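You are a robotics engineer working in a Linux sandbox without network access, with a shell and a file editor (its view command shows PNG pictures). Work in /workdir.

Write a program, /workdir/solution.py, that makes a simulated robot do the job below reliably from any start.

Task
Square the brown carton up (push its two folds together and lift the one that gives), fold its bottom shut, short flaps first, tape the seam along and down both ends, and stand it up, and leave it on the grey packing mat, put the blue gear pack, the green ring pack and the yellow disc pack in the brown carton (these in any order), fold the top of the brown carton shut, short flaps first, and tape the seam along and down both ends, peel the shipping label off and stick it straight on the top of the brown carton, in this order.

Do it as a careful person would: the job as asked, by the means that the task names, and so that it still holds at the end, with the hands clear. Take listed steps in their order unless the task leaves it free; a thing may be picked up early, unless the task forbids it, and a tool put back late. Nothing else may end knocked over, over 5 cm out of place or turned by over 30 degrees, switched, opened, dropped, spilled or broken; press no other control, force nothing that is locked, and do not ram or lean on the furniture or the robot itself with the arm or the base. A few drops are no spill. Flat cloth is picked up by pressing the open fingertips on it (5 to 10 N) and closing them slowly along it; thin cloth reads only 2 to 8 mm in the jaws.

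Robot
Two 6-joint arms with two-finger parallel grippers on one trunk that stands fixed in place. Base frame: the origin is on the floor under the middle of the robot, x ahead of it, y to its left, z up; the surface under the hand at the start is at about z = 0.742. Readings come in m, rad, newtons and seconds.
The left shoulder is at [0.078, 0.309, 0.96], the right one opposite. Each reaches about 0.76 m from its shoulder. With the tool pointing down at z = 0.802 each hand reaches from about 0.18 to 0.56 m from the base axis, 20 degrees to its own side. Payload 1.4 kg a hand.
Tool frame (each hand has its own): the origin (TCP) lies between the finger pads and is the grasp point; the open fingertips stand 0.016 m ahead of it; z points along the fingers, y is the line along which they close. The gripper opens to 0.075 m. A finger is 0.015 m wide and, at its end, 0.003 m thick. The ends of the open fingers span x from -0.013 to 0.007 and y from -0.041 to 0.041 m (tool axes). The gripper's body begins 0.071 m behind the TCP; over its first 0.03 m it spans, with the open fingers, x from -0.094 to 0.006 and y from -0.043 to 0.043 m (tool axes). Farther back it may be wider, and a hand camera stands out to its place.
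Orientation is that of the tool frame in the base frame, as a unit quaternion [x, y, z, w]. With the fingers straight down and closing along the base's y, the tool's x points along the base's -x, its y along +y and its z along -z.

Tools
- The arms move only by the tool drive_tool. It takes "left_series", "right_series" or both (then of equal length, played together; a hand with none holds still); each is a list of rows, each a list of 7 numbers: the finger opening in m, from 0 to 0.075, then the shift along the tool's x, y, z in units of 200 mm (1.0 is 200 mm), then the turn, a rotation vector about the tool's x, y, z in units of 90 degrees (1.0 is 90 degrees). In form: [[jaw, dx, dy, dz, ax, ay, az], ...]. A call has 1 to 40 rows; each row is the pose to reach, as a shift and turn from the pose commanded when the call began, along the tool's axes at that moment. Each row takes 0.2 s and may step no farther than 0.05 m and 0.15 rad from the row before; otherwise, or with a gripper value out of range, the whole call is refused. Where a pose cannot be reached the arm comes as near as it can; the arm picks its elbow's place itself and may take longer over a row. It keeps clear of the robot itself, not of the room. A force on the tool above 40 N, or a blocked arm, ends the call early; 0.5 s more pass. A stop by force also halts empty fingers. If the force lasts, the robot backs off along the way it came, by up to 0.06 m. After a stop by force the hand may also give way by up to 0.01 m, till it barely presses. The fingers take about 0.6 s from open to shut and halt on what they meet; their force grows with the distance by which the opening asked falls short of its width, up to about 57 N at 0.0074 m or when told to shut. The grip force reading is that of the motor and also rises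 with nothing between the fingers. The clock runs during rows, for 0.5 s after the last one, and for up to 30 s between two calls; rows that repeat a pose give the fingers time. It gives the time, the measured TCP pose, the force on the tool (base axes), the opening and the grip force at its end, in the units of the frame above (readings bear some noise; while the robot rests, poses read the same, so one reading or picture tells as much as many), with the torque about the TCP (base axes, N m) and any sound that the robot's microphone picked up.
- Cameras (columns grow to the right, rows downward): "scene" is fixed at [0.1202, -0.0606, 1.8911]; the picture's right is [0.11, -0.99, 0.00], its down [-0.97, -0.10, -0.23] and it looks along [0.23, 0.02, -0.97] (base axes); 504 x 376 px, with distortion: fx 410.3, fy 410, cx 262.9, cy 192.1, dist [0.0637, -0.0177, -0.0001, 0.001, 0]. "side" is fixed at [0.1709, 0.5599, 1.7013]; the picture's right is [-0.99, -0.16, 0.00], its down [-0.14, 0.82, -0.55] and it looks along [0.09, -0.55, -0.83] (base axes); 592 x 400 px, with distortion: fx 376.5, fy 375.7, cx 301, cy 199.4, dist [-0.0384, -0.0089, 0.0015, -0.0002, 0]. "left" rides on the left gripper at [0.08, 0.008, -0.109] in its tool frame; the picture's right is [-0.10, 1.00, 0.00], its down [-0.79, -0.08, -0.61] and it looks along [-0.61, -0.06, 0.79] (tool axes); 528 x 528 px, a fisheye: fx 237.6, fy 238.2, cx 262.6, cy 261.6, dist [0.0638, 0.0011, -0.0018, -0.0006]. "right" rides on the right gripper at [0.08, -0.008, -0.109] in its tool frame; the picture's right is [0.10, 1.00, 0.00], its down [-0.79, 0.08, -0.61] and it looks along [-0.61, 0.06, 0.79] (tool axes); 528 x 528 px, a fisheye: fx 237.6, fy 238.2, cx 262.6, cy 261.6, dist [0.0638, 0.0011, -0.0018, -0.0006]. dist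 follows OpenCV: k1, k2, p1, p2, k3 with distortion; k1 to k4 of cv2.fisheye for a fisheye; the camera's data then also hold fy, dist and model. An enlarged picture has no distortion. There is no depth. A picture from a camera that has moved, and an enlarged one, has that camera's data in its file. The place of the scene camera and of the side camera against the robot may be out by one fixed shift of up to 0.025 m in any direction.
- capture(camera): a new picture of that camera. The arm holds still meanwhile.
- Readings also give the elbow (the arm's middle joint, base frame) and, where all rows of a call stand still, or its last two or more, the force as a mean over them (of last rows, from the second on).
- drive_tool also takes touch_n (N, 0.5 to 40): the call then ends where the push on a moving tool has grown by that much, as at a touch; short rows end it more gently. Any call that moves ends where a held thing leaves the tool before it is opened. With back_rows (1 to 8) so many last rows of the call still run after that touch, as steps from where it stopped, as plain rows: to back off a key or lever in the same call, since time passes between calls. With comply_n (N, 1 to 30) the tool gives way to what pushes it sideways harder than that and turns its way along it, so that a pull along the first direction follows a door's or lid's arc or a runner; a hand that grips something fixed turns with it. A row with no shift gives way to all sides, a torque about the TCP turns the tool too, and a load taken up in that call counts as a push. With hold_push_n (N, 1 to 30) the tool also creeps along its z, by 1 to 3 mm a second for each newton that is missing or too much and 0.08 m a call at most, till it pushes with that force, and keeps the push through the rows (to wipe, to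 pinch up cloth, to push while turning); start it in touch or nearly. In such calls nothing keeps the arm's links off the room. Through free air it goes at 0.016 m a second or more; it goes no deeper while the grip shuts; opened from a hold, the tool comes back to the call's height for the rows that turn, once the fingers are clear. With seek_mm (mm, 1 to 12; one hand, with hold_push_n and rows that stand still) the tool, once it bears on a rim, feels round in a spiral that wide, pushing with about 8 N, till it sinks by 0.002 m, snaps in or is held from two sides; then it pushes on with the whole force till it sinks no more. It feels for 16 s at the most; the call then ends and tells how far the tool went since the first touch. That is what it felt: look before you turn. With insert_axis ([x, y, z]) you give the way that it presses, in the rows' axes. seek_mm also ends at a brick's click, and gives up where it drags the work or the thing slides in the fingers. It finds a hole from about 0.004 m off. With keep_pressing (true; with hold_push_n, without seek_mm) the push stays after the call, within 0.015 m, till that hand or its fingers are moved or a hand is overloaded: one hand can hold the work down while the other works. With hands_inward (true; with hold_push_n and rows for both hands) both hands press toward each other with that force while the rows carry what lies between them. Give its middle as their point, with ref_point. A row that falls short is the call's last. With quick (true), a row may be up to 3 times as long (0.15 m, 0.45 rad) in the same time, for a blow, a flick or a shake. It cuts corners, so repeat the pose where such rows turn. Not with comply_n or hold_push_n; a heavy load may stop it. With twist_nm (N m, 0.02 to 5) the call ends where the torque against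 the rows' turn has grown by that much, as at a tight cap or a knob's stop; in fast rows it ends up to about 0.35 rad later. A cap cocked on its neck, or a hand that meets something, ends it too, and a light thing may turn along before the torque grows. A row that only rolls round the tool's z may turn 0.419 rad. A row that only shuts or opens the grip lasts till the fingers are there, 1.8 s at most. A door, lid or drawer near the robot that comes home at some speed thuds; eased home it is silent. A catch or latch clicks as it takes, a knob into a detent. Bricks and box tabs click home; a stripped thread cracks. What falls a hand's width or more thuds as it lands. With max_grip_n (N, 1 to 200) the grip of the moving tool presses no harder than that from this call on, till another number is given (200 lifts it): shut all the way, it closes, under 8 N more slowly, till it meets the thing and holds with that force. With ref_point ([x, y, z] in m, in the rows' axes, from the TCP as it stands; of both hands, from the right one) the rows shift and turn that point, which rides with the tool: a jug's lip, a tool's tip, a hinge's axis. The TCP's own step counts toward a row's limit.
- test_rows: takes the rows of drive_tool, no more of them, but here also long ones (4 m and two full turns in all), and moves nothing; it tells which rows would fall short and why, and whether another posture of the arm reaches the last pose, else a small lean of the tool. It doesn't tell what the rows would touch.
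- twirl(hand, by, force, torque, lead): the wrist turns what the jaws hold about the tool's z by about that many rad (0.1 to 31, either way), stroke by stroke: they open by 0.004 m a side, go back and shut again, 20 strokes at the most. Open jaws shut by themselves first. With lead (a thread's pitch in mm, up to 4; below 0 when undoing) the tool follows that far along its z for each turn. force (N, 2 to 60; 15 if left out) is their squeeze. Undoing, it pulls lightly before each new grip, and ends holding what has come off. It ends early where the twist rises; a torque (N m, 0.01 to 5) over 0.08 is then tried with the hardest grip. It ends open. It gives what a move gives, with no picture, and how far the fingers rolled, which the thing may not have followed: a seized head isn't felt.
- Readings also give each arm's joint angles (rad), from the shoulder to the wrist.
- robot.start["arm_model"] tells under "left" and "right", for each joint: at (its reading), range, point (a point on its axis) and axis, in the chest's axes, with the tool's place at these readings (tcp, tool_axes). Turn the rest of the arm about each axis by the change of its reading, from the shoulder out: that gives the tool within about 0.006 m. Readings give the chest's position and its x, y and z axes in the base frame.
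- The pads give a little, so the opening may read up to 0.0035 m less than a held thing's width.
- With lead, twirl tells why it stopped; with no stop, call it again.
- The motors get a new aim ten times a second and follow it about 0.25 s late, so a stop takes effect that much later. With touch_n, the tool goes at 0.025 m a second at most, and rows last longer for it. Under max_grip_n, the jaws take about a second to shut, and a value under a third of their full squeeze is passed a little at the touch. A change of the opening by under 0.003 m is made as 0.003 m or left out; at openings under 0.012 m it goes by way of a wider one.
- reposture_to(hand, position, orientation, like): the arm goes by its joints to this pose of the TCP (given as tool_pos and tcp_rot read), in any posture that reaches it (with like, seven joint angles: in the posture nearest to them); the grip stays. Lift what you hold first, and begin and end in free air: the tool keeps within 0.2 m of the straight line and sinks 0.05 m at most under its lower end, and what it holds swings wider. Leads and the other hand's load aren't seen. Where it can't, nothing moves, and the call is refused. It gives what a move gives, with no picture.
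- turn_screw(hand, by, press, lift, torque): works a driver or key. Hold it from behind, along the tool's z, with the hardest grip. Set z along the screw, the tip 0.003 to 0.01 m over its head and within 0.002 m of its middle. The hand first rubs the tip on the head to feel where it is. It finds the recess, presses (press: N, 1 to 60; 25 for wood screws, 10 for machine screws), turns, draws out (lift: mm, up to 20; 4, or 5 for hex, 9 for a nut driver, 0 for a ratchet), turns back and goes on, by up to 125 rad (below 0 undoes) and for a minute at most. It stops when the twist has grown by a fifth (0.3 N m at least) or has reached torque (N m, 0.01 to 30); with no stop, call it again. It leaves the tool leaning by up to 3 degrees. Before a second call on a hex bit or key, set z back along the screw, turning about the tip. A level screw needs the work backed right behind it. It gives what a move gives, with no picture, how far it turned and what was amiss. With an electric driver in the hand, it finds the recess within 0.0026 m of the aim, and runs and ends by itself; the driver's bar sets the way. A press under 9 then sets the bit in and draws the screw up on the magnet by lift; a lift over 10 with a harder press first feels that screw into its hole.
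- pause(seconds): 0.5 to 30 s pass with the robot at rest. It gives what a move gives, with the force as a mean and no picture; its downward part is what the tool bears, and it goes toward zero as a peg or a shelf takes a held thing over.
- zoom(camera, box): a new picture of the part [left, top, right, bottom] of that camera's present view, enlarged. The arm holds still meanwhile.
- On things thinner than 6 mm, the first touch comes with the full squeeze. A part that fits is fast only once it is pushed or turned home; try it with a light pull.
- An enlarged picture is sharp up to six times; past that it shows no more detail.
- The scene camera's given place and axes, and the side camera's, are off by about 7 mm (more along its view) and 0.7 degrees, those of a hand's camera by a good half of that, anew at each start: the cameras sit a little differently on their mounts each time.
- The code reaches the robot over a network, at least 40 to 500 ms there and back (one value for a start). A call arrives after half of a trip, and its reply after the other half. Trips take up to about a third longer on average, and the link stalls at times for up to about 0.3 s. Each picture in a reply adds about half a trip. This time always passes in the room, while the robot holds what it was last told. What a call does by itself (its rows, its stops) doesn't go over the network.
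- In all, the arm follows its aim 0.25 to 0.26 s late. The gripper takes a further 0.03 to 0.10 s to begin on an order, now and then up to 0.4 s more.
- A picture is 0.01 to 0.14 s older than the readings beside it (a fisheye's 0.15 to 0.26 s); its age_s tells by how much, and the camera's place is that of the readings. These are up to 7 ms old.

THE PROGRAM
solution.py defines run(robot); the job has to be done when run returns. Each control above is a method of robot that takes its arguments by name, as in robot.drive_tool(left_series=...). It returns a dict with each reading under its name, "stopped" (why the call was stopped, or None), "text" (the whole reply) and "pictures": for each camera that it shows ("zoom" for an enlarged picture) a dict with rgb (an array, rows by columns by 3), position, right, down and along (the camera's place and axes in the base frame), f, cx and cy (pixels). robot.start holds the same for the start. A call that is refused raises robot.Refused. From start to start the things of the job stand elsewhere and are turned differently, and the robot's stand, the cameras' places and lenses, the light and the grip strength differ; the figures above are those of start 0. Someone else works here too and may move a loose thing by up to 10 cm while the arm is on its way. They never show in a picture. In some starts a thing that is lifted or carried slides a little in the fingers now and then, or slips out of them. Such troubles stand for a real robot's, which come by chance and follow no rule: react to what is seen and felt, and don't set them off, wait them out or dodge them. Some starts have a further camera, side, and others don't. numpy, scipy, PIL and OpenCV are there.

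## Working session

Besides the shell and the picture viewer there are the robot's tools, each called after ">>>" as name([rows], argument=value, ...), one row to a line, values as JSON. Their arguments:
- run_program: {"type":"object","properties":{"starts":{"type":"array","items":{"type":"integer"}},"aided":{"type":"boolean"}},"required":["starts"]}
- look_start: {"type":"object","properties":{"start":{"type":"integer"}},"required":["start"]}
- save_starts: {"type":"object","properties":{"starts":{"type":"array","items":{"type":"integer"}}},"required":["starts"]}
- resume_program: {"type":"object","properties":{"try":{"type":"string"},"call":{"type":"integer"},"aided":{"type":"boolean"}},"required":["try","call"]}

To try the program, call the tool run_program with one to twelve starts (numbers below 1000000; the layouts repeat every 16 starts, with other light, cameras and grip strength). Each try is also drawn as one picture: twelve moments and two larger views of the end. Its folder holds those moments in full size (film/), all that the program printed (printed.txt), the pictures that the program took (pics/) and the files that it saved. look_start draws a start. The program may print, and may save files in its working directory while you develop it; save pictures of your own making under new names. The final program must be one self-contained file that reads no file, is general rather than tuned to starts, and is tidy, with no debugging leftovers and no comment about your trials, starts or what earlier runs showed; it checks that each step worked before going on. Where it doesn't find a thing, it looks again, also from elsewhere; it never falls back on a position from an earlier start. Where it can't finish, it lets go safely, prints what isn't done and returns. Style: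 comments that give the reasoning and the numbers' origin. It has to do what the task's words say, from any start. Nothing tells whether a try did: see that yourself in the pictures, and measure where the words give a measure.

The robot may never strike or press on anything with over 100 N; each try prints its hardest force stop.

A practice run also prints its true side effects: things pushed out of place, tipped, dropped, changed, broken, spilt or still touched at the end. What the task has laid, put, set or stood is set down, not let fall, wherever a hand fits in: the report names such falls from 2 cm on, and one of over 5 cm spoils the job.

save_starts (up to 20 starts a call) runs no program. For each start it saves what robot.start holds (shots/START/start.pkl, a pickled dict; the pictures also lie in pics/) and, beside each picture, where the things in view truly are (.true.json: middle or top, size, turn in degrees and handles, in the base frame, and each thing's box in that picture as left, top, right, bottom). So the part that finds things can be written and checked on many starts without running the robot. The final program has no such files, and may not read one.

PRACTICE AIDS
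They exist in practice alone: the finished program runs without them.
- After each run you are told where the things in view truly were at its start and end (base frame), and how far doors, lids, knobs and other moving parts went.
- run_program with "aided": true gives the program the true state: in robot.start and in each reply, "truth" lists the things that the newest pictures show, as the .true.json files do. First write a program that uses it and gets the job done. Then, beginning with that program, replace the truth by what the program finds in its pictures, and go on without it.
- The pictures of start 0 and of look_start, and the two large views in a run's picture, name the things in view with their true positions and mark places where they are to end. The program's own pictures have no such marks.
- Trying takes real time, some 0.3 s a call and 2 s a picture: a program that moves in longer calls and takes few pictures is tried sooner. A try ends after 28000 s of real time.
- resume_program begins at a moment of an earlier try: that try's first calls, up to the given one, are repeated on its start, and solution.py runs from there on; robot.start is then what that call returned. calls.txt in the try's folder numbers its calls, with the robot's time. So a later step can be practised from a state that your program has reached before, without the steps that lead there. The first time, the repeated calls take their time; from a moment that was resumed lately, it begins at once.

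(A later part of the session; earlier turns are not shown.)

```bash
cd /workdir; ls runs/*/pin_*.pkl 2>/dev/null | wc -l; ls -d runs/*/pin_*.pkl | cut -d/ -f2 | sort -u | tr '\n' ' '; grep -l "pinned(" prog_bak*/p5* ; ls runs/110_start110/pics | sed -n 1,60p | tr '\n' ' '; sed -n '/^class Thing/,/^def new_pack/p' prog/p4_things.py; sed -n '/^class Carton/,/^def nearest_views/p' prog/p4_things.py
```

```text
62
104_start16 104_start20 104_start21 104_start22 104_start25 104_start31 104_start33 104_start34 104_start39 104_start40 104_start43 104_start46 105_start50 105_start51 105_start52 105_start53 105_start54 105_start55 105_start58 105_start59 105_start60 105_start61 105_start62 105_start63 prog_bak_103/p5_carton.py
prog_bak_105/p5_carton.py
prog_bak_105b/p5_carton.py
000_left.json 000_left.png 000_right.json 000_right.png 000_scene.json 000_scene.png 000_side.json 000_side.png 006_right.json 006_right.png 007_right.json 007_right.png 010_right.json 010_right.png 012_right.json 012_right.png 015_right.json 015_right.png 017_right.json 017_right.png 020_right.json 020_right.png 025_left.json 025_left.png 027_left.json 027_left.png 030_left.json 030_left.png 032_left.json 032_left.png 035_left.json 035_left.png 038_right.json 038_right.png 041_left.json 041_left.png 048_right.json 048_right.png 059_left.json 059_left.png 062_right.json 062_right.png 066_right.json 066_right.png 067_left.json 067_left.png 084_left.json 084_left.png 086_right.json 086_right.png 090_right.json 090_right.png 091_left.json 091_left.png 115_left.json 115_left.png 118_right.json 118_right.png 120_left.json 120_left.png class Thing:
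    """A rigid thing. `parts` are its boxes: colour, pose in the thing's frame, half sizes. `unseen` are more
    boxes, which count only for keeping clear; `spheres` stand for it while it is carried."""

    def __init__(self, name, parts, rest_z, spacing=0.006, unseen=(), mass=0, spheres=None):
        self.name, self.rest_z, self.unseen, self.mass, self.spheres = name, rest_z, unseen, mass, spheres
        self.colours, self.local, self.halves = (np.array(column) for column in zip(*parts))
        self.edges = box_edges(self.halves, spacing)
        self.pose, self.form = None, np.zeros(0)        # `form` holds the angles of what can move in it
        self.share = 0                                  # of its outline that fitted at the last look
        self.rest = np.eye(4)                           # how it lies, if a fall has turned it out of its flat pose
        self.screens = []                               # boxes that may hide a part of it from the cameras

    def layout(self, form):
        return self.local

    def frames(self, x):
        """The poses of its boxes, for a twist from where it is thought to be, followed by a form."""
        return nudged(self.pose, x[..., :6])[..., None, :, :] @ self.layout(x[..., 6:])

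    def boxes(self):
        return list(zip(self.pose @ self.layout(self.form), self.halves)) + [
            (self.pose @ frame, half) for frame, half in self.unseen]

    def corners(self):
        signs = np.array(list(itertools.product((-1, 1), repeat=3)))
        return np.vstack([carry(frame, signs * half) for frame, half in self.boxes()])

    def outline(self, view, frames):
        """The visible edges beyond which the camera sees the room, another colour or something well behind."""
        part, local, along, one, two = self.edges
        eye, R = place(view.frame), axes(frames)[part]
        points, first, second = (np.einsum("nij,nj->ni", R, v) for v in (local, one, two))
        points += place(frames)[part]
        rim = ((eye - points) * first).sum(1) * ((eye - points) * second).sum(1) < 0
        part, local, along, one, two, points, first, second = (
            column[rim] for column in (*self.edges, points, first, second))
        inside, outside = (cast(eye, points + way * (first + second), frames, self.halves) for way in (-5e-4, 5e-4))
        distance = norm(points - eye)
        alone = np.isinf(outside.min(0)) | (self.colours[outside.argmin(0)] != self.colours[part])
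        keep = ((1 - inside.min(0)) * distance < 0.004) & (alone | ((outside.min(0) - 1) * distance > 0.015))
        if self.screens:
            keep &= cast(eye, points, *map(np.array, zip(*self.screens))).min(0) > 1
        colours, alone = self.colours[part[keep]], alone[keep]

        def accept(log_inside, log_outside):
            good = np.zeros(log_inside.shape[:-1], bool)
            for colour in set(colours):
                mine = colours == colour
                good[mine] = view.coloured(log_inside[mine], colour, pale=True) & ~(
                    alone[mine, None] & view.coloured(log_outside[mine], colour))
            return good

        return part[keep], local[keep], along[keep], (one + two)[keep], accept

    def likeness(self, views, spread, rng):
        """A score for guesses: the rays through the thing that show its colour, less those that don't."""
        corners = self.corners()
        points = rng.uniform(corners.min(0) - spread - 0.015, corners.max(0) + spread + 0.015, (300, 3))
        shown = [np.array([view.shows(points, colour) for colour in self.colours]) for view in views]
        rays = np.arange(len(points))
        most = max(sum((s[0] > 0).sum() for s in shown), 20)

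        def score(guesses):
            total = 0
            for view, colours in zip(views, shown):
                depth = cast(place(view.frame), points, self.frames(guesses), self.halves)
                total = total + (colours[depth.argmin(-2), rays] * np.isfinite(depth.min(-2))).sum(-1)
            return total / most

        return lambda guesses: np.concatenate([score(g) for g in np.array_split(guesses, len(guesses) // 100 + 1)])

    def fit(self, views, sd, counts=(), reaches=(6, 4, 3, 2), pivot=None):
        """Corrects pose and form, which may be off by about `sd` (a twist about its origin or a `pivot`, then the
        form's angles). With `counts` a rough search by its colour comes first."""
        x = mean = np.r_[np.zeros(6), self.form]
        modes = np.diag(sd)
        modes[3:6, :3] = 0 if pivot is None else np.cross(modes[3:6, 3:6], place(self.pose) - pivot)
        cov, rng = modes.T @ modes, np.random.default_rng(0)
        if counts:
            x = search(self.likeness(views, 1.5 * sd[:3], rng), mean, cov, counts, rng)
        x, _, self.share = refine(views, self.frames, self.outline, x, mean, cov, reaches)
        self.pose, self.form = nudged(self.pose, x[:6]), x[6:]
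        return self.share

    def merit(self, views):
        """How well the last fit explains the pictures; a true one gives 0.7 or more as a rule."""
        return self.share

    def spots(self, views, mat):
        """The places on the table where most pictures show its colour, at about the height of its middle; the
        likeliest first."""
        points = carry(mat, np.moveaxis(np.mgrid[-0.2:0.3:0.008, -0.56:0.6:0.008, 0:1], 0, -1)[:, :, 0])
        points[..., 2] = self.rest_z
        votes = np.array([view.shows(points, self.colours[0]) for view in views])
        agreed = np.where(votes > 0, votes, 1.5 * votes).sum(0) / (np.abs(votes).sum(0) + 1 + len(views) / 8)
        size = max(np.sort(self.halves[0])[1] / 0.008, 2)
        agreed = ndimage.gaussian_filter(np.maximum(agreed, 0), 0.7 * size)
        peaks = (agreed == ndimage.maximum_filter(agreed, int(3 * size))) & (agreed > max(0.05, agreed.max() / 4))
        return points[peaks][np.argsort(-agreed[peaks])[:3]]


def on_table(shift, yaw):
    """The doubt of a pose on the table; its height and tilt are known but for errors of the cameras."""
    return np.r_[shift, shift, 0.0015, np.radians([0.5, 0.5, yaw])]


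def nearest_views(views, point, count):
    return sorted((view for view in views if view.sees(point)), key=lambda v: norm(place(v.frame) - point))[:count]


# Sizes of the packs, the gun and the feeder were measured in pictures.
PACK_SIZES = {"blue": vec(0.092, 0.048, 0.028), "green": vec(0.094, 0.048, 0.03), "yellow": vec(0.05, 0.05, 0.028)}
PACK_MASSES = {"blue": 0.35, "green": 0.3, "yellow": 0.2}       # weighed in the hand, like the gun
# The gun's frame: x from the handle to the head, y away from the roller's side, z along the roll's axis.
ROLL, ROLLER, HANDLE = vec(0.0368, 0.009, 0.001), vec(0.1415, -0.0505, 0), vec(-0.087, -0.018, 0)
# The feeder's frame: the label sticks out toward -y.
LABEL_HALF, LABEL_PLACE = vec(0.036, 0.023, 0.0003), vec(0, -0.065, 0.039)


def new_pack(colour):
class Carton(Thing):
    """Its frame has x along its length and z toward the end that is being worked on. That end points up when
    the carton stands, and toward the flat pose's -y when it lies. The form holds the angle between its walls
    (90 when square), then the fold of the four flaps of that end and of the far end (0 open, 90 shut), in the
    order front (-y), right (+x), back, left."""

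    def __init__(self):
        lengths, creases = (LENGTH, WIDTH) * 2, (LONG_CREASE, SHORT_CREASE) * 2
        walls = [vec(length, THICK, 2 * crease) / 2 for length, crease in zip(lengths, creases)]
        flaps = [vec(length - 0.007, THICK, FLAP) / 2 for length in lengths]
        super().__init__("carton", [("card", np.eye(4), half) for half in walls + flaps + flaps], MAT_Z, 0.008)
        self.form, self.standing = np.r_[2.0, np.zeros(8)], False

    def layout(self, form):
        shear, none = form[..., 0], 0 * form[..., 0]
        side = np.stack([cosd(shear), sind(shear), none], -1) * WIDTH / 2
        # A lying carton rests on its front wall, so its middle sinks as it shears.
        middle = np.stack([none, (sind(shear) - 1) * WIDTH / 2 * (not self.standing), none], -1)
        walls = np.stack([pose(middle + offset, turn(Z, angle)) for offset, angle in (
            (-side, none), (X * LENGTH / 2, shear), (side, none + 180), (-X * LENGTH / 2, shear + 180))], -3)
        walls = walls @ pose(-Y * THICK / 2)
        creases = np.outer((LONG_CREASE, SHORT_CREASE) * 2, Z)
        near = walls @ pose(creases, turn(X, -form[..., 1:5])) @ pose(Z * FLAP / 2)
        far = walls @ pose(-creases, turn(X, form[..., 5:9])) @ pose(-Z * FLAP / 2)
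        return np.concatenate([walls, near, far], -3)

    def posed(self, pose=None, **angles):
        """A copy that stands otherwise; `angles` may name shear, front, right, back and left."""
        other = copy.copy(self)
        other.pose = self.pose if pose is None else pose
        other.form = np.array([angles.get(name, now) for name, now in itertools.zip_longest(FORM, self.form)])
        return other

    def sheared(self, angle):
        """A copy that lies on the same front wall, with another angle between its walls."""
        return self.posed(shifted(self.pose, self.pose[:3, 0] * WIDTH / 2 * (cosd(angle) - cosd(self.form[0]))), shear=angle)

    def crease(self, flap):
        """The frame of a flap's crease, by name: x along it, y into the carton, z along the open flap."""
        side = FORM.index(flap) - 1
        return self.pose @ self.layout(self.form)[side] @ pose(Z * self.halves[side, 2])

    def angle(self, name):
        return self.form[FORM.index(name)]

    def evidence(self, views, flap, angles):
        """How well each angle of a flap explains the pictures: by the edges that show where they should, and by the
        card's colour where no other part lies behind. The weights were fitted to some 900 pictured flaps."""
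        part = 3 + FORM.index(flap)
        frames = self.pose @ self.layout(np.array([self.posed(**{flap: angle}).form for angle in angles]))
        edges = [sum((found[0] == part).sum() - 0.6 * (sought == part).sum() for found, sought in (
            match(view, self.outline, state, 2) for view in views)) for state in frames]
        rng, total = np.random.default_rng(0), ndimage.gaussian_filter1d(edges, 0.5)
        points = np.vstack([carry(frame, rng.uniform(-1, 1, (12, 3)) * self.halves[part]) for frame in frames[:, part]])
        for view in views:
            eye, shown = place(view.frame), np.maximum(*(view.shows(points, colour) for colour in ("card", "orange")))
            alone = np.isinf(np.delete(cast(eye, points, frames[0], self.halves), part, 0).min(0))
            hit = np.isfinite(cast(eye, points, frames[:, part], self.halves[[part] * len(angles)]))
            total += hit @ (alone * shown * np.where(shown > 0, 10, 27)) / len(angles)
        return total

    def scan(self, views, flaps, trust):
        """Tries every angle of these flaps, which stand about alike. A hidden one stays as it is thought to be."""
        angles = np.arange(-20, 170 if flaps[0] in ("left", "right") else 96, 2.5)
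        scores = [self.evidence(views, flap, angles) - 4 * (angles > 115)
                  + trust * np.exp(-((angles - self.angle(flap)) / 8) ** 2) for flap in flaps]
        apart = np.abs(angles - angles[ndimage.maximum_filter1d(scores, 5).sum(0).argmax()]) > 6
        self.form = self.posed(**{flap: angles[(score - 1e3 * apart).argmax()] for flap, score in zip(flaps, scores)}).form

    def tape_shows(self, views):
        """Whether the tape's colour shows along the middle of the standing carton's top, if any picture tells."""
        line = carry(self.foot, np.c_[np.linspace(-0.09, 0.09, 10), np.zeros(10), np.full(10, self.corners()[:, 2].max() - MAT_Z)])
        return sum(view.shows(line, "orange").sum() for view in views) > 0

    def merit(self, views):
        """Wrong states share many edges with the true one, so its silhouette has to fit, too. Only the tape tells
        which end of a half-shut carton is up."""
        corners = self.corners()
        points = np.random.default_rng(0).uniform(corners.min(0) - (0.04, 0.04, 0), corners.max(0) + 0.04, (2000, 3))
        frames, both, either = self.pose @ self.layout(self.form), 0, 1
        for view in views:
            hit = np.isfinite(cast(place(view.frame), points, frames, self.halves).min(0))
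            shown = np.where(hit, np.maximum(*(view.shows(points, colour) for colour in ("card", "orange"))), view.shows(points, "card"))
            both, either = both + (hit & (shown > 0)).sum(), either + (hit & (shown < 0) | (shown > 0)).sum()
        upside_down = self.standing and self.form[1] < 20 and self.tape_shows(views)
        return self.share - 2 * max(0.9 - both / either, 0) - 0.3 * upside_down

    def half_turned(self):
        """The same carton, with front and back, and right and left, named the other way round."""
        other = self.posed(self.pose @ pose(0 * Z, turn(Z, 180)))
        other.form = self.form[[0, 3, 4, 1, 2, 7, 8, 5, 6]]
        return other

    def turned_over(self):
        """The same carton, worked on at its other end. It has yet to be laid somewhere."""
        other = copy.copy(self)
        other.form = np.r_[180 - self.form[0], self.form[[7, 6, 5, 8, 3, 2, 1, 4]]]
        return other

    def tumbled(self):
        """How the half-shut carton may come to rest near its place: on either end, or on a long wall."""
        shut_up, open_up = (self.turned_over(), self) if self.form[5] > 45 else (self, self.turned_over())
        states = [copy.copy(state) for state in (shut_up, open_up, open_up, open_up)]
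        for state, yaw, standing in zip(states, (0, 0, 0, 180), (True, True, False, False)):
            state.lay(*place(self.pose)[:2], wrap(self.yaw + 90, 180) - 90 + yaw, standing)
        return states

    def lay(self, x, y, yaw, standing):
        """Thinks of it as resting on the mat there."""
        self.standing = standing
        height = LONG_CREASE + (THICK / 2 if self.form[5] > 45 else FLAP) if standing else WIDTH / 2 + THICK
        self.pose = flat_pose(x, y, yaw, MAT_Z + height) @ pose(0 * Z, turn(X, 0 if standing else 90))

    @property
    def yaw(self):
        return heading(self.pose[:3, 0])

    @property
    def foot(self):
        """The flat pose on the mat under its middle."""
        return flat_pose(*place(self.pose)[:2], self.yaw, MAT_Z)


def find_anywhere(thing, views, mat, good=0.55):
    """Finds a thing that rests on the table, wherever and however it is turned. Its colour tells about where
    it is; the likeliest turns are then fitted one by one, till the share `good` of its outline fits."""
    rng, fits, form = np.random.default_rng(0), [(0, thing.pose, thing.form)], thing.form
    # The carton's ends look much alike, so once it is known it isn't thought to have swapped them.
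    yaw, span = (thing.yaw, math.pi) if isinstance(thing, Carton) and thing.pose is not None else (0, 2 * math.pi)
    for point in thing.spots(views, mat):
        near = nearest_views(views, point, 4)
        if not near or fits[-1][0] > good:
            continue
        thing.pose, thing.form = pose(point) @ thing.rest, form
        if isinstance(thing, Carton):
            thing.lay(*point[:2], yaw, thing.standing)
        size, start = np.ptp(thing.corners(), axis=0).max(), thing.pose
        guesses = np.tile(np.r_[np.zeros(6), form], (8, 120, 1))
        guesses[..., 5] = (np.arange(-4, 4)[:, None] + rng.random((8, 120))) * span / 8
        guesses[..., :3] = rng.normal(0, 0.008 + 0.1 * size, (8, 120, 3)) * (1, 1, 0) - spin(
            Z, guesses[..., 5]) @ (place(thing.local[0]) * (1, 1, 0))
        scores = thing.likeness(near, size * vec(0.3, 0.3, 0), rng)(np.vstack(guesses)).reshape(8, -1)
        for sector in np.argsort(-scores.max(1)):
            thing.pose, thing.form = nudged(start, guesses[sector, scores[sector].argmax(), :6]), form
            thing.fit(near, np.r_[on_table(0.015, 12), np.full(len(form), 0.5)], (300, 120, 120))
            # What can't be reached is of no use, and most likely one of the leaflet's pictures.
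            reached = not thing.mass or min(norm((place(thing.pose) - base)[:2]) for base in ARM_BASE.values()) < 0.76
            fits.append((thing.share * reached, thing.pose, thing.form))
            if fits[-1][0] > good:
                break
    thing.share, thing.pose, thing.form = max(fits, key=lambda fit: fit[0])
    return thing.share


def face_flat_right(carton, views):
    """A flat carton's outline is the same after a half turn, but the dark slots between its upper flaps lie off
    its middle, toward the left fold."""
    darkness = []
    for way in (1, -1):
        lines = np.array([[(way * (WIDTH - LENGTH) / 2 + x, side * y, 0.011) for x in np.arange(-6, 7) * 0.002]
                          for side in (-1, 1) for y in np.arange(0.06, 0.12, 0.01)])
        points = carry(carton.foot, lines)
        dips = [(np.median(log, -1) - log.min(-1))[view.sees(points).all(-1)]
                for view in views for log in [view.sample(view.log[..., 1], view.project(points))]]
        darkness.append(np.concatenate(dips + [[0]]).mean())
    note('   slots', fmt(darkness, 1, 2), level=2)  #dev
    if darkness[1] > darkness[0]:
        carton.lay(*place(carton.pose)[:2], carton.yaw + 180, False)
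        carton.fit(views, np.r_[on_table(0.004, 2), np.full(9, 0.5)])


def look_from(rig, arm, points, distance=(0.22, 0.42), elevation=(35, 80), avoid=(), facing=0 * Z):
    """Takes the hand by a short way to where its camera shows the points and much of the mat's outline, and
    takes a picture. It keeps away from the places of the views `avoid`, and toward the side `facing`."""
    for farther in (0, 0.08, 0.2):
        tools, share = viewpoints(rig, arm, points, np.add(distance, farther), np.subtract(elevation, (50 * farther, 0)))
        if len(tools) > 3:
            break
    else:
        raise Mishap(f"the {arm.name} camera finds no place to look from")
    way = norm((arm.joints(tools)[0] - arm.joints(arm.aim)[0]) * (1, 1, 1, 0.6, 0.6, 0.4))
    merit = 4 * share + in_sight(arm, tools, carry(rig.mat, MAT_POINTS[::6])) - 0.5 * way
    eyes = carry(tools, camera_place(arm.name))
    merit += 5 * unit(eyes - points.mean(0)) @ facing
    for view in avoid:
        merit -= np.exp(-(norm(eyes - place(view.frame)) / 0.15) ** 2)
    rig.travel(arm, tools[merit.argmax()])
    arm.idle = True
    return take_view(rig, arm)


def see(rig, thing, arms, shift=0.008, yaw=4, form=(), scan=(), others=(), lost=False):
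    """Looks at a thing with the cameras of these arms and corrects its pose, which may be off by about so much
    (m, degrees), and its form. The flaps named in `scan` may have any angle, and `others` are further states in
    which it may be. If none of them fits there, they are sought farther off, and at last, or at once if it is `lost`,
    all over the table."""
    size, guesses, seen = np.ptp(thing.corners(), axis=0).max(), [thing, *others], []
    for attempt in range(3):
        for arm in arms:
            seen.append(look_from(rig, arm, guesses[0].corners(), (0.12 + 0.35 * size, 0.22 + 0.7 * size), avoid=seen))
        views, fits = seen[-len(arms):], []
        for effort in range(2 * lost, 3):
            for trial in map(copy.copy, guesses):
                if effort == 2:
                    find_anywhere(trial, views, rig.mat, 0.7 if lost else 0.55)
                sd = np.r_[on_table(shift + 0.035 * (effort == 1), yaw + 10 * (effort == 1)), form]
                trial.fit(views, sd, (1000, 400, 400, 400) * (effort == 1), (10, 7, 5, 3, 2))
                if scan:
                    trial.scan(views, scan, 4)
                    for flap in [flap for flap in FORM[1:] if effort and flap not in scan]:
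                        trial.scan(views, [flap], 15)
                    trial.fit(views, np.r_[on_table(0.003, 2), np.full(9, 2)], reaches=(3, 2))
                far = not lost and norm(place(trial.pose) - place(thing.pose)) > 0.3    # likely something else
                fits.append((trial.merit(views) - 0.25 * far, trial))
            merit, best = max(fits, key=lambda fit: fit[0])
            note('   fits', fmt([f for f, _ in fits], 1, 2), level=2 - (effort > 0))  #dev
            if merit > max(0.66 - 0.04 * effort - 0.06 * attempt, 0.61 * lost):
                report(rig, best, views, (thing.pose, thing.form))  #dev
                vars(thing).update(vars(best))
                return views
        for arm in rig.arms:
            around = carry(rig.mat, MAT_POINTS[::4] - 0.25 * MIRROR[arm.name] * Y)
            seen.append(look_from(rig, arm, around, (0.3, 0.55), avoid=seen))
        guesses = sorted(map(copy.copy, guesses), key=lambda guess: -find_anywhere(guess, seen, rig.mat))
    raise Mishap(f"the {thing.name} is not to be seen")


def confirm(rig, arm, thing):
    """A last look from where the hand waits, since someone may have moved the thing meanwhile. Gives the small
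    correction by which the hand's way has to be moved."""
    view, before = take_view(rig, arm), (thing.pose, thing.form)
    thing.fit([view], np.r_[on_table(0.004, 2), np.full(len(thing.form), 1)], reaches=(12, 8, 5, 3))
    report(rig, thing, [view], before)  #dev
    if thing.share < 0.25 or norm(place(thing.pose) - place(before[0])) > 0.012:
        thing.pose, thing.form = before
        raise Mishap(f"the {thing.name} is no longer where it was")
    return thing.pose @ inverse(before[0])


# ---------------------------------------------------------------------------------------------------------
# Picking up and setting down
# ---------------------------------------------------------------------------------------------------------
def hovering(T, height=0.06):
    return shifted(T, height * Z)


def poised(T):
    """Where the hand waits before a grip: above it and, if the hand leans, a little back, which takes less reach."""
    return hovering(T, 0.035) @ pose(-0.03 * Z)


def pick_up(rig, arm, thing, grip, opening, widths, squeeze=200, snug=np.eye(4)):
    """Takes a thing at the tool pose `grip`, where it has one of the `widths` or one between them, and lifts it a
    little. `snug` is the turn that the shutting jaws give it, in its own frame."""
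    arm.point = TIP
    rig.travel(arm, poised(grip), opening)
    grip = confirm(rig, arm, thing) @ grip
    rig.settle(arm, blend(grip, poised(grip), 0.55), 0.002)
    rig.settle(arm, grip, 0.002, step=0.012)
    rig.set_jaw(arm, 0, max_grip_n=squeeze)
    if not np.min(widths) - 0.006 < arm.gap < np.max(widths) + 0.006:
        rig.set_jaw(arm, opening)
        rig.move({arm: poised(grip)})
        raise Mishap(f"the {thing.name} wasn't caught")
    rig.things.remove(thing)
    arm.held, arm.load, arm.source = thing, inverse(arm.pose) @ thing.pose @ snug, (thing.pose, opening)
    rig.move({arm: blend(grip, poised(grip), 0.7)}, step=0.012, rest=1)
    see_held(rig, arm)


def see_held(rig, arm):
    """Corrects how the load sits in the hand: it sinks round the fingers' pads and may slide between them."""
    thing, view = arm.held, take_view(rig, arm)
    view.frame, thing.pose = view.mount, arm.load
    before = arm.load, thing.form  #dev
    thing.fit([view], np.r_[0.004, 0.002, 0.002, np.radians([0.5, 4, 1])], reaches=(24, 16, 10, 6, 4, 3), pivot=0 * Z)
    report(rig, thing, [view], before)  #dev
    if thing.share > 0.2:
        arm.load = thing.pose
    thing.pose = arm.pose @ arm.load


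def set_down(rig, arm, goal, opening, above=0, tips=False):
    """Lowers the load from just over its goal till it rests there (or is so much above), and draws the hand up. If
    it then `tips` over, the fingers are drawn out from under it first, and its pose is no longer known."""
    thing, arm.point = arm.held, place(arm.load)
    T = hovering(goal, above) @ inverse(arm.load)
    rig.settle(arm, hovering(T, 0.012), 0.002, step=0.012)
    rig.move({arm: shifted(arm.aim, -0.013 * Z)}, step=0.004)
    arm.held = None
    rig.things.append(thing)
    # Were the aim left lower than the load lets the hand go, the fingers would hit the table on opening.
    rig.move({arm: hovering(arm.aim, max(-arm.lag()[2] - 0.003, 0))}, least=2, rest=1)
    thing.pose = flat_pose(*place(arm.pose @ arm.load)[:2], heading((arm.pose @ arm.load)[:3, 0]), place(goal)[2])
    rig.set_jaw(arm, opening)
    if tips:
        rig.move({arm: arm.aim @ pose(-0.04 * Z)}, step=0.01)
        thing.share = 0
    rig.move({arm: poised(arm.aim)}, step=0.015)
    arm.idle = True


def put_back(rig, arm):
    rig.travel(arm, hovering(arm.source[0]) @ inverse(arm.load))
    see_held(rig, arm)
    set_down(rig, arm, *arm.source)
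```

```bash
cd /workdir && grep -h "    pin " runs/10[45]*/log.txt | awk '$3==0' | cut -c1-110 | head -32; sed -n '/^class Arm/,/^def box_gaps/p' prog/p1_arm.py; grep -n "^def new_feeder" -A14 prog/p4_things.py; for s in 103 111; do grep -B7 "blocked (hand" runs/110_start$s/log.txt | grep -v Trouble | cut -c1-120; done
```

```text
    pin 76 0 [-9.3 -119.8 8.5] l[-1 -2 1]F[-4 -1 12] r[-3 1 -0]F[-3 2 2] [433 -154 744] -96 t0 bbf=0 fbf=-0 lb
    pin 90 0 [16.5 -118.7 7.4] l[-0 -1 0]F[-3 0 9] r[-1 -2 -0]F[2 -1 0] [530 -162 749] -97 t2 bbf=0 fbf=-1 lbf
    pin 80 0 [-4.8 -121.2 7.4] l[-3 -1 1]F[-6 8 11] r[-5 -2 -2]F[-4 3 1] [492 -258 744] -96 t0 bbf=0 fbf=-0 lb
    pin 73 0 [1.9 -120.5 6.3] l[-2 -0 -0]F[-4 1 12] r[-1 2 -0]F[-2 2 1] [457 -163 744] -101 t0 bbf=0 fbf=-0 lb
    pin 58 0 [3.2 -129.4 5.3] l[-1 -3 -1]F[-2 -2 10] r[-2 -1 -1]F[-1 0 2] [471 -147 744] -92 t0 bbf=0 fbf=0 lb
    pin 85 0 [17.3 -119.6 8.1] l[-1 -2 2]F[-4 1 12] r[-1 0 -2]F[-2 1 0] [475 -133 744] -94 t0 bbf=0 fbf=-0 lbf
    pin 58 0 [-6.3 -120.4 5.8] l[-2 2 -0]F[-5 6 11] r[1 -2 -2]F[1 -2 -4] [449 -163 744] -99 t0 bbf=0 fbf=-0 lb
    pin 60 0 [14.2 -131.2 4.1] l[-2 1 -2]F[-3 -0 12] r[-1 1 0]F[-0 -1 2] [479 -211 744] -95 t0 bbf=0 fbf=0 lbf
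    pin 84 0 [15.7 -120.2 6.7] l[-2 -0 0]F[-6 6 10] r[-1 0 -0]F[-1 -1 2] [484 -195 744] -96 t0 bbf=0 fbf=-0 lb
    pin 107 0 [1.8 -119.1 7.1] l[-1 -0 0]F[-5 4 11] r[1 -1 2]F[-3 3 0] [488 -192 744] -95 t0 bbf=0 fbf=-0 lbf=
    pin 83 0 [1.9 -118.1 13.0] l[0 -1 7]F[-2 3 10] r[1 -0 2]F[-0 -1 3] [438 -213 744] -96 t0 bbf=0 fbf=-0 lbf=
    pin 105 0 [15.5 -120.7 6.8] l[-2 -3 1]F[-2 -5 8] r[-1 1 -0]F[-0 -2 1] [444 -197 744] -92 t0 bbf=0 fbf=-0 l
    pin 81 0 [16.3 -119.8 6.6] l[-1 -1 -1]F[-3 4 10] r[1 1 -0]F[-3 2 1] [521 -216 748] -95 t2 bbf=0 fbf=-1 lbf
    pin 58 0 [4.4 -120.6 7.1] l[-2 -1 -0]F[-5 2 11] r[-2 0 2]F[-4 -1 5] [428 -134 744] -95 t0 bbf=0 fbf=-0 lbf
    pin 96 0 [-0.0 -130.1 3.8] l[-2 -0 -3]F[-4 2 10] r[-0 -0 0]F[-1 -2 3] [484 -164 744] -97 t0 bbf=0 fbf=0 lb
    pin 123 0 [4.8 -120.8 6.9] l[-3 -3 0]F[-4 -0 11] r[-0 -0 -0]F[0 -1 2] [491 -149 744] -99 t0 bbf=0 fbf=-0 l
    pin 148 0 [18.2 -120.0 6.8] l[-2 -2 0]F[-5 3 11] r[-0 1 -0]F[-3 1 1] [496 -147 744] -98 t0 bbf=0 fbf=-0 lb
    pin 78 0 [-1.0 -120.0 7.7] l[-2 -2 -0]F[-5 2 10] r[1 -3 1]F[-0 -4 1] [421 -213 744] -92 t0 bbf=0 fbf=-0 lb
    pin 85 0 [3.6 -119.1 8.5] l[-1 -1 1]F[-2 3 9] r[-1 1 -2]F[1 -3 -2] [437 -212 744] -97 t0 bbf=0 fbf=-0 lbf=
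    pin 57 0 [20.3 -118.8 8.9] l[-0 -4 2]F[-6 2 12] r[0 1 -2]F[2 -2 -2] [483 -108 744] -94 t0 bbf=0 fbf=-0 lbf
    pin 96 0 [17.4 -118.7 9.3] l[-1 -2 2]F[-2 2 10] r[-1 1 -0]F[-4 3 2] [539 -164 744] -99 t0 bbf=0 fbf=-1 lbf
    pin 80 0 [1.2 -120.4 7.8] l[-2 -2 1]F[-6 7 11] r[-5 1 -0]F[-3 3 2] [488 -256 744] -96 t0 bbf=0 fbf=-0 lbf=
    pin 92 0 [-0.9 -122.0 7.2] l[-4 -2 -0]F[-3 -4 8] r[-7 7 0]F[-5 3 6] [437 -157 744] -96 t0 bbf=0 fbf=-0 lbf
    pin 84 0 [15.9 -119.5 12.5] l[-1 -1 5]F[-6 7 13] r[1 -1 0]F[-4 3 1] [520 -217 748] -94 t2 bbf=0 fbf=-1 lbf
    pin 108 0 [14.4 -118.8 6.5] l[-0 1 -1]F[-0 -1 8] r[-1 2 -1]F[-2 1 0] [529 -168 749] -96 t2 bbf=0 fbf=-1 lb
    pin 60 0 [14.8 -119.7 8.1] l[-1 -0 1]F[-5 1 13] r[-0 1 -0]F[-2 2 2] [487 -93 744] -96 t0 bbf=0 fbf=-0 lbf=
    pin 80 0 [14.6 -119.2 7.8] l[-1 -4 1]F[-4 5 10] r[0 0 0]F[-0 -1 2] [471 -163 744] -93 t0 bbf=0 fbf=-0 lbf=
    pin 79 0 [19.4 -120.7 6.6] l[-3 -2 0]F[-5 2 11] r[-1 1 -0]F[-3 2 1] [492 -166 744] -96 t0 bbf=0 fbf=-0 lbf
    pin 55 0 [13.1 -116.6 8.7] l[2 -1 2]F[-1 0 9] r[-1 -1 1]F[0 -1 2] [496 -129 744] -97 t0 bbf=0 fbf=-0 lbf=-
    pin 75 0 [-5.8 -121.8 8.1] l[-3 -1 0]F[-4 5 9] r[-1 -0 -1]F[-1 0 2] [432 -215 744] -95 t0 bbf=0 fbf=-0 lbf
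    pin 57 0 [-2.2 -120.9 6.3] l[-2 3 0]F[-5 6 11] r[1 -1 1]F[-0 -1 2] [441 -164 744] -98 t0 bbf=0 fbf=-0 lbf=
class Arm:
    """One arm: what it reads, what it was told, and the model that links both to where the hand truly is."""

    def __init__(self, name):
        self.name = name
        self.error, self.error_cov = ERROR_MEAN, np.diag(ERROR_SD ** 2)
        self.reading = self.q = self.gap = self.force = None
        self.command = None                     # the pose that the robot was last told, as it reads poses
        self.aim = None                         # the true pose that was meant by it
        self.in_step = False                    # False after a stop, when the command is only roughly known
        self.idle = False                       # True while it only stands where its last task has left it
        self.jaw = OPEN
        self.tints = []                         # the colour cast of its camera, picture by picture
        self.lean = np.zeros(6)                 # -1..1: on which side of its dead band each joint trails
        self.push, self.point = np.zeros(3), TIP    # the force that the tool is to exert, and where
        self.held, self.load = None, np.eye(4)      # the thing that it carries, and its pose in the tool's frame
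        self.most_turn = 0.255                      # by which a push may turn its command off its pose (rad)
        self.source = None                          # where that thing lay, and the opening with which it was taken

    @property
    def weight(self):
        return 9.81 * self.held.mass if self.held else 0

    def base(self, error=None):
        error = self.error if error is None else error
        return nudged(pose(ARM_BASE[self.name]), error[6:12]) @ pose(-ARM_BASE[self.name])

    def set_error(self, error):
        """With a new model, the standing command means another pose."""
        meant = self.joints(self.aim)[0] - self.error[:6]
        self.error, self.aim = error, self.pose_at(meant, error)

    def torques(self, q, push):
        """Joint torques from the arm's own weight (link masses estimated), and from the load and the push."""
        T, joint_axes, pivots = chain(self.name, q)

        def of(point, force, joints=6):
            return (np.cross(point - pivots, force) * joint_axes).sum(1) * (np.arange(6) < joints)

        links = [((pivots[j] + pivots[j + 1]) / 2, mass, j + 1) for j, mass in ((1, 1.2), (2, 0.9), (3, 0.45))]
        links += [(pivots[4], 0.35, 5), (carry(T, (-0.035, 0, -0.1)), 0.75, 6)]
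        own = sum(of(centre, -9.81 * mass * Z, joints) for centre, mass, joints in links)
        return own, of(place(T @ self.load), -self.weight * Z) + of(carry(T, self.point), -push)

    def link_angles(self):
        """The links' angles by the readings, but for the joint offsets."""
        return self.q - PLAY * self.lean + GIVE * sum(self.torques(self.q, self.push))

    def pose_at(self, link_angles, error):
        return self.base(error) @ chain(self.name, link_angles + error[:6])[0]

    @property
    def pose(self):
        return self.pose_at(self.link_angles(), self.error)

    def where(self):
        return carry(self.pose, self.point)

    def lag(self):
        return carry(self.aim, self.point) - self.where()

    def joints(self, T):
        """True joint angles for true tool poses, and the room (rad) that is left to the nearest limit."""
        q, slack = solve(self.name, inverse(self.base()) @ T)
        read = q - self.error[:6]
        return q, np.minimum(np.minimum(read - JOINT_LOW, JOINT_HIGH - read).min(-1), slack)

    def tool(self, q):
        return self.base() @ chain(self.name, q)[0]

    def spheres(self, q, gap=None):
        """The arm, the hand and its load as spheres, for true joint angles."""
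        T, joint_axes, pivots = chain(self.name, q)
        shoulder, elbow, upper, lower = (pivots[..., j, :] for j in (1, 2, 3, 4))
        out = -MIRROR[self.name] * joint_axes[..., 4, :]
        along = unit(upper - elbow)
        raised = elbow + 0.058 * unit(np.cross(along, joint_axes[..., 1, :])) + 0.014 * along
        # Round the elbow, the radii are those by which the robot keeps its arms apart (probed with test_rows).
        rows = [(lower + out * 0.04, lower + out * 0.075, (0.034, 0.034)), (upper, upper + out * 0.06, (0.036, 0.036)),
                (raised, upper, (0.04, 0.064, 0.042, 0.038, 0.038, 0.038)),
                ((shoulder + elbow) / 2, elbow, (0.046, 0.051, 0.059))]
        links = np.stack([np.concatenate([a + (b - a) * k / (len(radii) - 1), 0 * a[..., :1] + radius], -1)
                          for a, b, radii in rows for k, radius in enumerate(radii)], -2)
        hand = carry_spheres(T, hand_spheres(self.name, self.jaw if gap is None else gap))
        load = [carry_spheres(T @ self.load, self.held.spheres)] if self.held else []
        spheres = np.concatenate([hand, links, *load], -2)
        spheres[..., :3] = spheres[..., :3] @ axes(self.base()).T + place(self.base())
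        return spheres

    def body(self):
        return self.spheres(self.joints(self.aim)[0])

    def bearable(self, push, most=20):
        """The push, cut down to `most` N and to what the soft wrist bears. With its command turned about 0.27 rad off
        its pose, the robot takes the arm for blocked."""
        q = self.joints(self.aim)[0]
        pushes = np.outer(np.linspace(1, 0.3, 15), push * min(1, most / (norm(push) + 1e-9)))
        turns = [norm(self.torques(q, push)[1] / STIFFNESS @ chain(self.name, q)[1]) for push in pushes]
        return next((push for push, turned in zip(pushes, turns) if turned < self.most_turn), pushes[-1])

    def command_for(self, q, push, before):
        """The command that brings the links to q with the tool exerting `push`: it leads the joints by their
        dead band, on the side toward which they go, and by their load over their stiffness."""
        self.lean = np.clip(self.lean + (q - before) / 0.002, -1, 1)
        own, load = self.torques(q, push)
        motor = q - self.error[:6] + PLAY * self.lean - GIVE * (own + load)
        band = DEAD_BAND + DEAD_BAND_PER_LOAD * np.abs(own + load)
        told = np.clip(motor + band * self.lean - DROOP * own - load / STIFFNESS, JOINT_LOW + 0.01, JOINT_HIGH - 0.01)
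        told[2] = max(told[2], 0.3)     # short of the stretched arm, which the robot calls out of reach
        return chain(self.name, told)[0]


# ---------------------------------------------------------------------------------------------------------
# Keeping clear. Obstacles are boxes (pose, half sizes), by name.
# ---------------------------------------------------------------------------------------------------------
def box_gaps(spheres, box):
163:def new_feeder():
164-    parts = [("dark", np.eye(4), vec(0.059, 0.053, 0.037)), ("white", pose(LABEL_PLACE), LABEL_HALF)]
165-    return Thing("feeder", parts, TABLE_Z + 0.037, 0.004, unseen=[(pose((0, -0.057, 0.035)), vec(0.05, 0.004, 0.002))])
166-
167-
168-# The carton, measured in pictures: length and width between its creases, thickness, and the flaps' length.
169-# The long flaps' creases lie 4 mm farther out than those of the short ones.
170-LENGTH, WIDTH, THICK, FLAP = 0.22, 0.15, 0.0035, 0.075
171-LONG_CREASE, SHORT_CREASE = 0.0505, 0.0466
172-FRICTION = 0.5      # of card on the mat, or under a pack
173-FORM = "shear", "front", "right", "back", "left"
174-
175-
176-class Carton(Thing):
177-    """Its frame has x along its length and z toward the end that is being worked on. That end points up when
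    h 757 78 [8 2 0] 11 [0 -2 -10] [581 -201 794] -83 t90 bbf=90 fbf=90 lbf=90 rbf=90 btf=79 ftf=80 ltf=92 rtf=92 rw=87
    h 759 90 [8 3 1] 9 [0 -2 -10] [581 -201 794] -83 t90 bbf=90 fbf=90 lbf=90 rbf=90 btf=90 ftf=90 ltf=92 rtf=92 rw=87
   watch 761 l[-7 -9 1][1 0 10] bbf=90 fbf=90 lbf=90 rbf=90 btf=90 ftf=90 ltf=92 rtf=92 bw=93 lw=87 rw=87
  saw 762 gun 0.63 [48 -19 5] yaw -0.0 [] moved [-1 0 1] [-0.1 -0.2 0.4]
    763 0.0 [145 -56] [-5 -6 -7] [3 3 4]  
    765 0.0 [145 -56] [3 3 2] [1 2 3]  [581 -201 794] -83 t90 bbf=90 fbf=90 lbf=90 rbf=90 btf=90 ftf=90 ltf=92 rtf=92 rw
    766 0.0 [145 -56] [-1 0 -2] [2 2 4]  
   >> 767 ['stopped in row 4 (left hand): the arm was blocked (hand on something outside); the commanded pose is now the
    h 559 66 [2 0 -2] 2 [0 -2 -9] [515 -240 794] -85 t90 bbf=90 fbf=90 lbf=90 rbf=90 btf=71 ftf=71 ltf=92 rtf=93 rw=88
    h 561 78 [4 -2 -1] 4 [0 -2 -11] [515 -240 794] -85 t90 bbf=90 fbf=90 lbf=90 rbf=90 btf=82 ftf=83 ltf=92 rtf=93 rw=88
    h 563 90 [7 -1 2] 4 [0 -2 -11] [515 -240 794] -85 t90 bbf=90 fbf=90 lbf=90 rbf=90 btf=90 ftf=90 ltf=92 rtf=93 rw=88
   watch 565 l[-4 -7 2][0 -1 10] bbf=90 fbf=90 lbf=90 rbf=90 btf=90 ftf=90 ltf=92 rtf=93 bw=92 lw=88 rw=88
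  saw 566 gun 0.55 [48 -19 5] yaw 1.0 [] moved [1 -1 -0] [-0.1 0.3 0.2]
    567 0.0 [146 -56] [-1 -2 -5] [1 1 3]  
    568 0.0 [146 -56] [0 -1 -1] [1 1 3]  
   >> 569 ['stopped in row 4 (left hand): the arm was blocked (hand on something outside); the commanded pose is now the
--
    h 607 55 [3 -1 4] 0 [0 -0 -1] [515 -240 794] -85 t90 bbf=90 fbf=90 lbf=90 rbf=90 btf=54 ftf=54 ltf=92 rtf=93 rw=88
    h 609 66 [3 1 1] -0 [0 -1 -4] [515 -240 794] -85 t90 bbf=90 fbf=90 lbf=90 rbf=90 btf=68 ftf=66 ltf=92 rtf=93 rw=88
    h 611 78 [1 -1 -3] 1 [0 -1 -8] [515 -240 794] -85 t90 bbf=90 fbf=90 lbf=90 rbf=90 btf=83 ftf=84 ltf=92 rtf=93 rw=88
    h 613 90 [5 2 2] -1 [0 -2 -10] [515 -240 794] -85 t90 bbf=90 fbf=90 lbf=90 rbf=90 btf=90 ftf=90 ltf=92 rtf=93 rw=88
   watch 615 l[2 -4 2][-0 -0 9] bbf=90 fbf=90 lbf=90 rbf=90 btf=90 ftf=90 ltf=92 rtf=93 bw=92 lw=88 rw=88
  saw 616 gun 0.60 [50 -18 6] yaw 0.9 [] moved [1 -1 -0] [-0.1 0.8 0.1]
    617 0.0 [146 -56] [-3 -2 -2] [2 1 1]  
   >> 618 ['stopped in row 4 (left hand): the arm was blocked (hand on something outside); the commanded pose is now the
```

```bash
cd /workdir && cat cal/fake.py | head -70; cat tmp/f3.py; grep -n "^STIFFNESS\|^DEAD_BAND\|^PLAY\|^GIVE\|^DROOP" prog/p1_arm.py; ls runs/110_start111/state*; sed -n 565,572p runs/110_start111/calls.txt; grep -h ">> 569" runs/110_start111/log.txt
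```

```text
"""kinematic stand-in for the robot, to test reach and free ways on all layouts"""
exec(open('/workdir/cal/replay.py').read())
import json
def load_truth(s):
    T={}
    for f in glob.glob('/workdir/shots/%d/pics/*.true.json'%s):
        d=json.load(open(f))
        for t in (d if isinstance(d,list) else d.get('things',d)): T[t['name']]=t
    return T
class Kin:
    class Refused(Exception): pass
    def __init__(s,truth):
        s.T={h:pose((.27,-MIRROR[h]*.47,1.03),attitude(-MIRROR[h]*30,15)) for h in MIRROR}; s.gap={h:.075 for h in MIRROR}; s.start=s.reply(); s.start['truth']=list(truth.values()); s.held=.003
    def reply(s):
        r=dict(text='heard: rip',stopped=None,time=0)
        for h in MIRROR: r.update({h+'_tool_pos':place(s.T[h]),h+'_tcp_rot':Rotation.from_matrix(axes(s.T[h])).as_quat(),h+'_finger_gap':s.gap[h],h+'_ft_force':[0,0,0]})
        return r
    def drive_tool(s,**kw):
        for h in MIRROR:
            if h+'_series' in kw: r=np.array(kw[h+'_series'][-1]); s.T[h]=s.T[h]@pose(r[1:4]*.2,from_rotvec(r[4:]*math.pi/2)); s.gap[h]=max(r[0],s.held)
        return s.reply()
    def reposture_to(s,**kw): return s.reply()
def fake_rig(l):
    T=load_truth(l); spy=Spy(Kin(T)); spy.fake=1; rig=Rig(spy); rig.mat=flat_pose(*MATS[l],0,MAT_Z)
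    rig.boxes['leaflet']=rig.mat@pose((0.39,-0.09,0.07),turn(Y,36)),vec(.11,.3,.2)
    for a in rig.arms: a.command_for=lambda q,push,before,a=a: chain(a.name,q)[0]; a.link_angles=lambda a=a:a.q; a.error=a.error*0
    rig.lose_step(rig.arms)
    c=Carton(); t=T['brown carton inside']; p=carry(tpose(t,np.eye(4),'top'),vec(.075,.045,0)); c.lay(p[0],p[1],t['yaw'],False)
    gun=new_gun(); gun.pose=flat_pose(MATS[l][0]-.016,MATS[l][1]-.341,10,.769); fe=new_feeder(); fe.pose=tpose(T['shipping label'],np.eye(4))@pose(-LABEL_PLACE)
    ps=[new_pack(k) for k in PACK_SIZES]
    for p,n in zip(ps,('blue gear pack','green ring pack','yellow disc pack')): p.pose=tpose(T[n],np.eye(4))
    rig.things=[c,gun,fe]+ps; gun.share=1
    return rig
def take_view(rig,arm):
    class V: frame=arm.aim@pose(camera_place(arm.name)); mount=np.eye(4)
    return V
def _fit(self,*a,**k): self.share=1; return 1
Thing.fit=_fit
Carton.scan=lambda *a:None

_pick_up=pick_up
def pick_up(rig,arm,thing,grip,opening,width,*a,**k):
    rig.robot.r.held=np.min(width); _pick_up(rig,arm,thing,grip,opening,width,*a,**k); rig.robot.r.held=.003
Carton.merit=lambda s,v:1

_ls=[0]
def label_shows(rig,c): _ls[0]+=1; return _ls[0]%2==0
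def take_view(rig,arm):
    class V: frame=arm.aim@pose(camera_place(arm.name)); mount=np.eye(4)
    return V
_take_view=take_view
def take_view(rig,arm):
    v=_take_view(rig,arm); v.log=0; v.project=lambda p:p; v.sample=lambda l,p:p; v.tint=lambda p:p; return v
def strip_seen(rig,carton,view,contrast,way): contrast[:]=1; print('   strip',fmt(way,1,2))
exec(open('/workdir/cal/replay.py').read())
for e in sys.argv[1:]:
    r,n=e.split(':'); n=int(n); fs=sorted((int(f.split('_')[-1][:-4]),f) for f in glob.glob('/workdir/runs/%s/look_*.pkl'%r)); o=[]
    for k,f in [x for x in fs if x[0]>n][:6]:
        t=undump(f)['truth'].get('red tape gun'); s='%s y%.0f t%.0f h%s'%(fmt(t['centre']),t['yaw'],t['tilt'],fmt(t['handles'][0]))
        if s not in o: o.append(s)
    print(e,MATS[int(r.split('start')[1])%16],*o[:2])
17:STIFFNESS = vec(80, 80, 80, 10, 10, 10)
18:DEAD_BAND = vec(0.0068, 0.009, 0.003, 0.020, 0.0185, 0.015)
19:DEAD_BAND_PER_LOAD = vec(0, 0.002, 0.0033, 0.004, 0, 0)
20:DROOP = vec(0, 0.0003, 0.0008, 0, 0, 0)
22:PLAY = np.radians([0.17, 0.09, 0.04, 0.07, 0.16, 0.15])
23:GIVE = np.radians([0.05, 0.05, 0.03, 0.45, 0.65, 0.7])
runs/110_start111/state_155.pkl
runs/110_start111/state_188.pkl
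runs/110_start111/state_202.pkl
runs/110_start111/state_216.pkl
runs/110_start111/state_29.pkl
runs/110_start111/state_303.pkl
runs/110_start111/state_339.pkl
runs/110_start111/state_400.pkl
runs/110_start111/state_429.pkl
runs/110_start111/state_461.pkl
runs/110_start111/state_486.pkl
runs/110_start111/state_511.pkl
runs/110_start111/state_525.pkl
runs/110_start111/state_539.pkl
runs/110_start111/state_64.pkl
runs/110_start111/state_736.pkl
runs/110_start111/state_748.pkl
runs/110_start111/state_772.pkl
runs/110_start111/state_774.pkl
runs/110_start111/state_83.pkl
runs/110_start111/state_97.pkl
565 1119.9 s capture
566 1120.1 s capture
567 1121.8 s drive_tool
568 1123.0 s drive_tool
569 1125.0 s drive_tool
570 1125.8 s reposture_to
571 1126.6 s reposture_to
572 1128.2 s drive_tool
   >> 569 ['stopped in row 4 (left hand): the arm was blocked (hand on something outside); the commanded pose is now the measured one']
```

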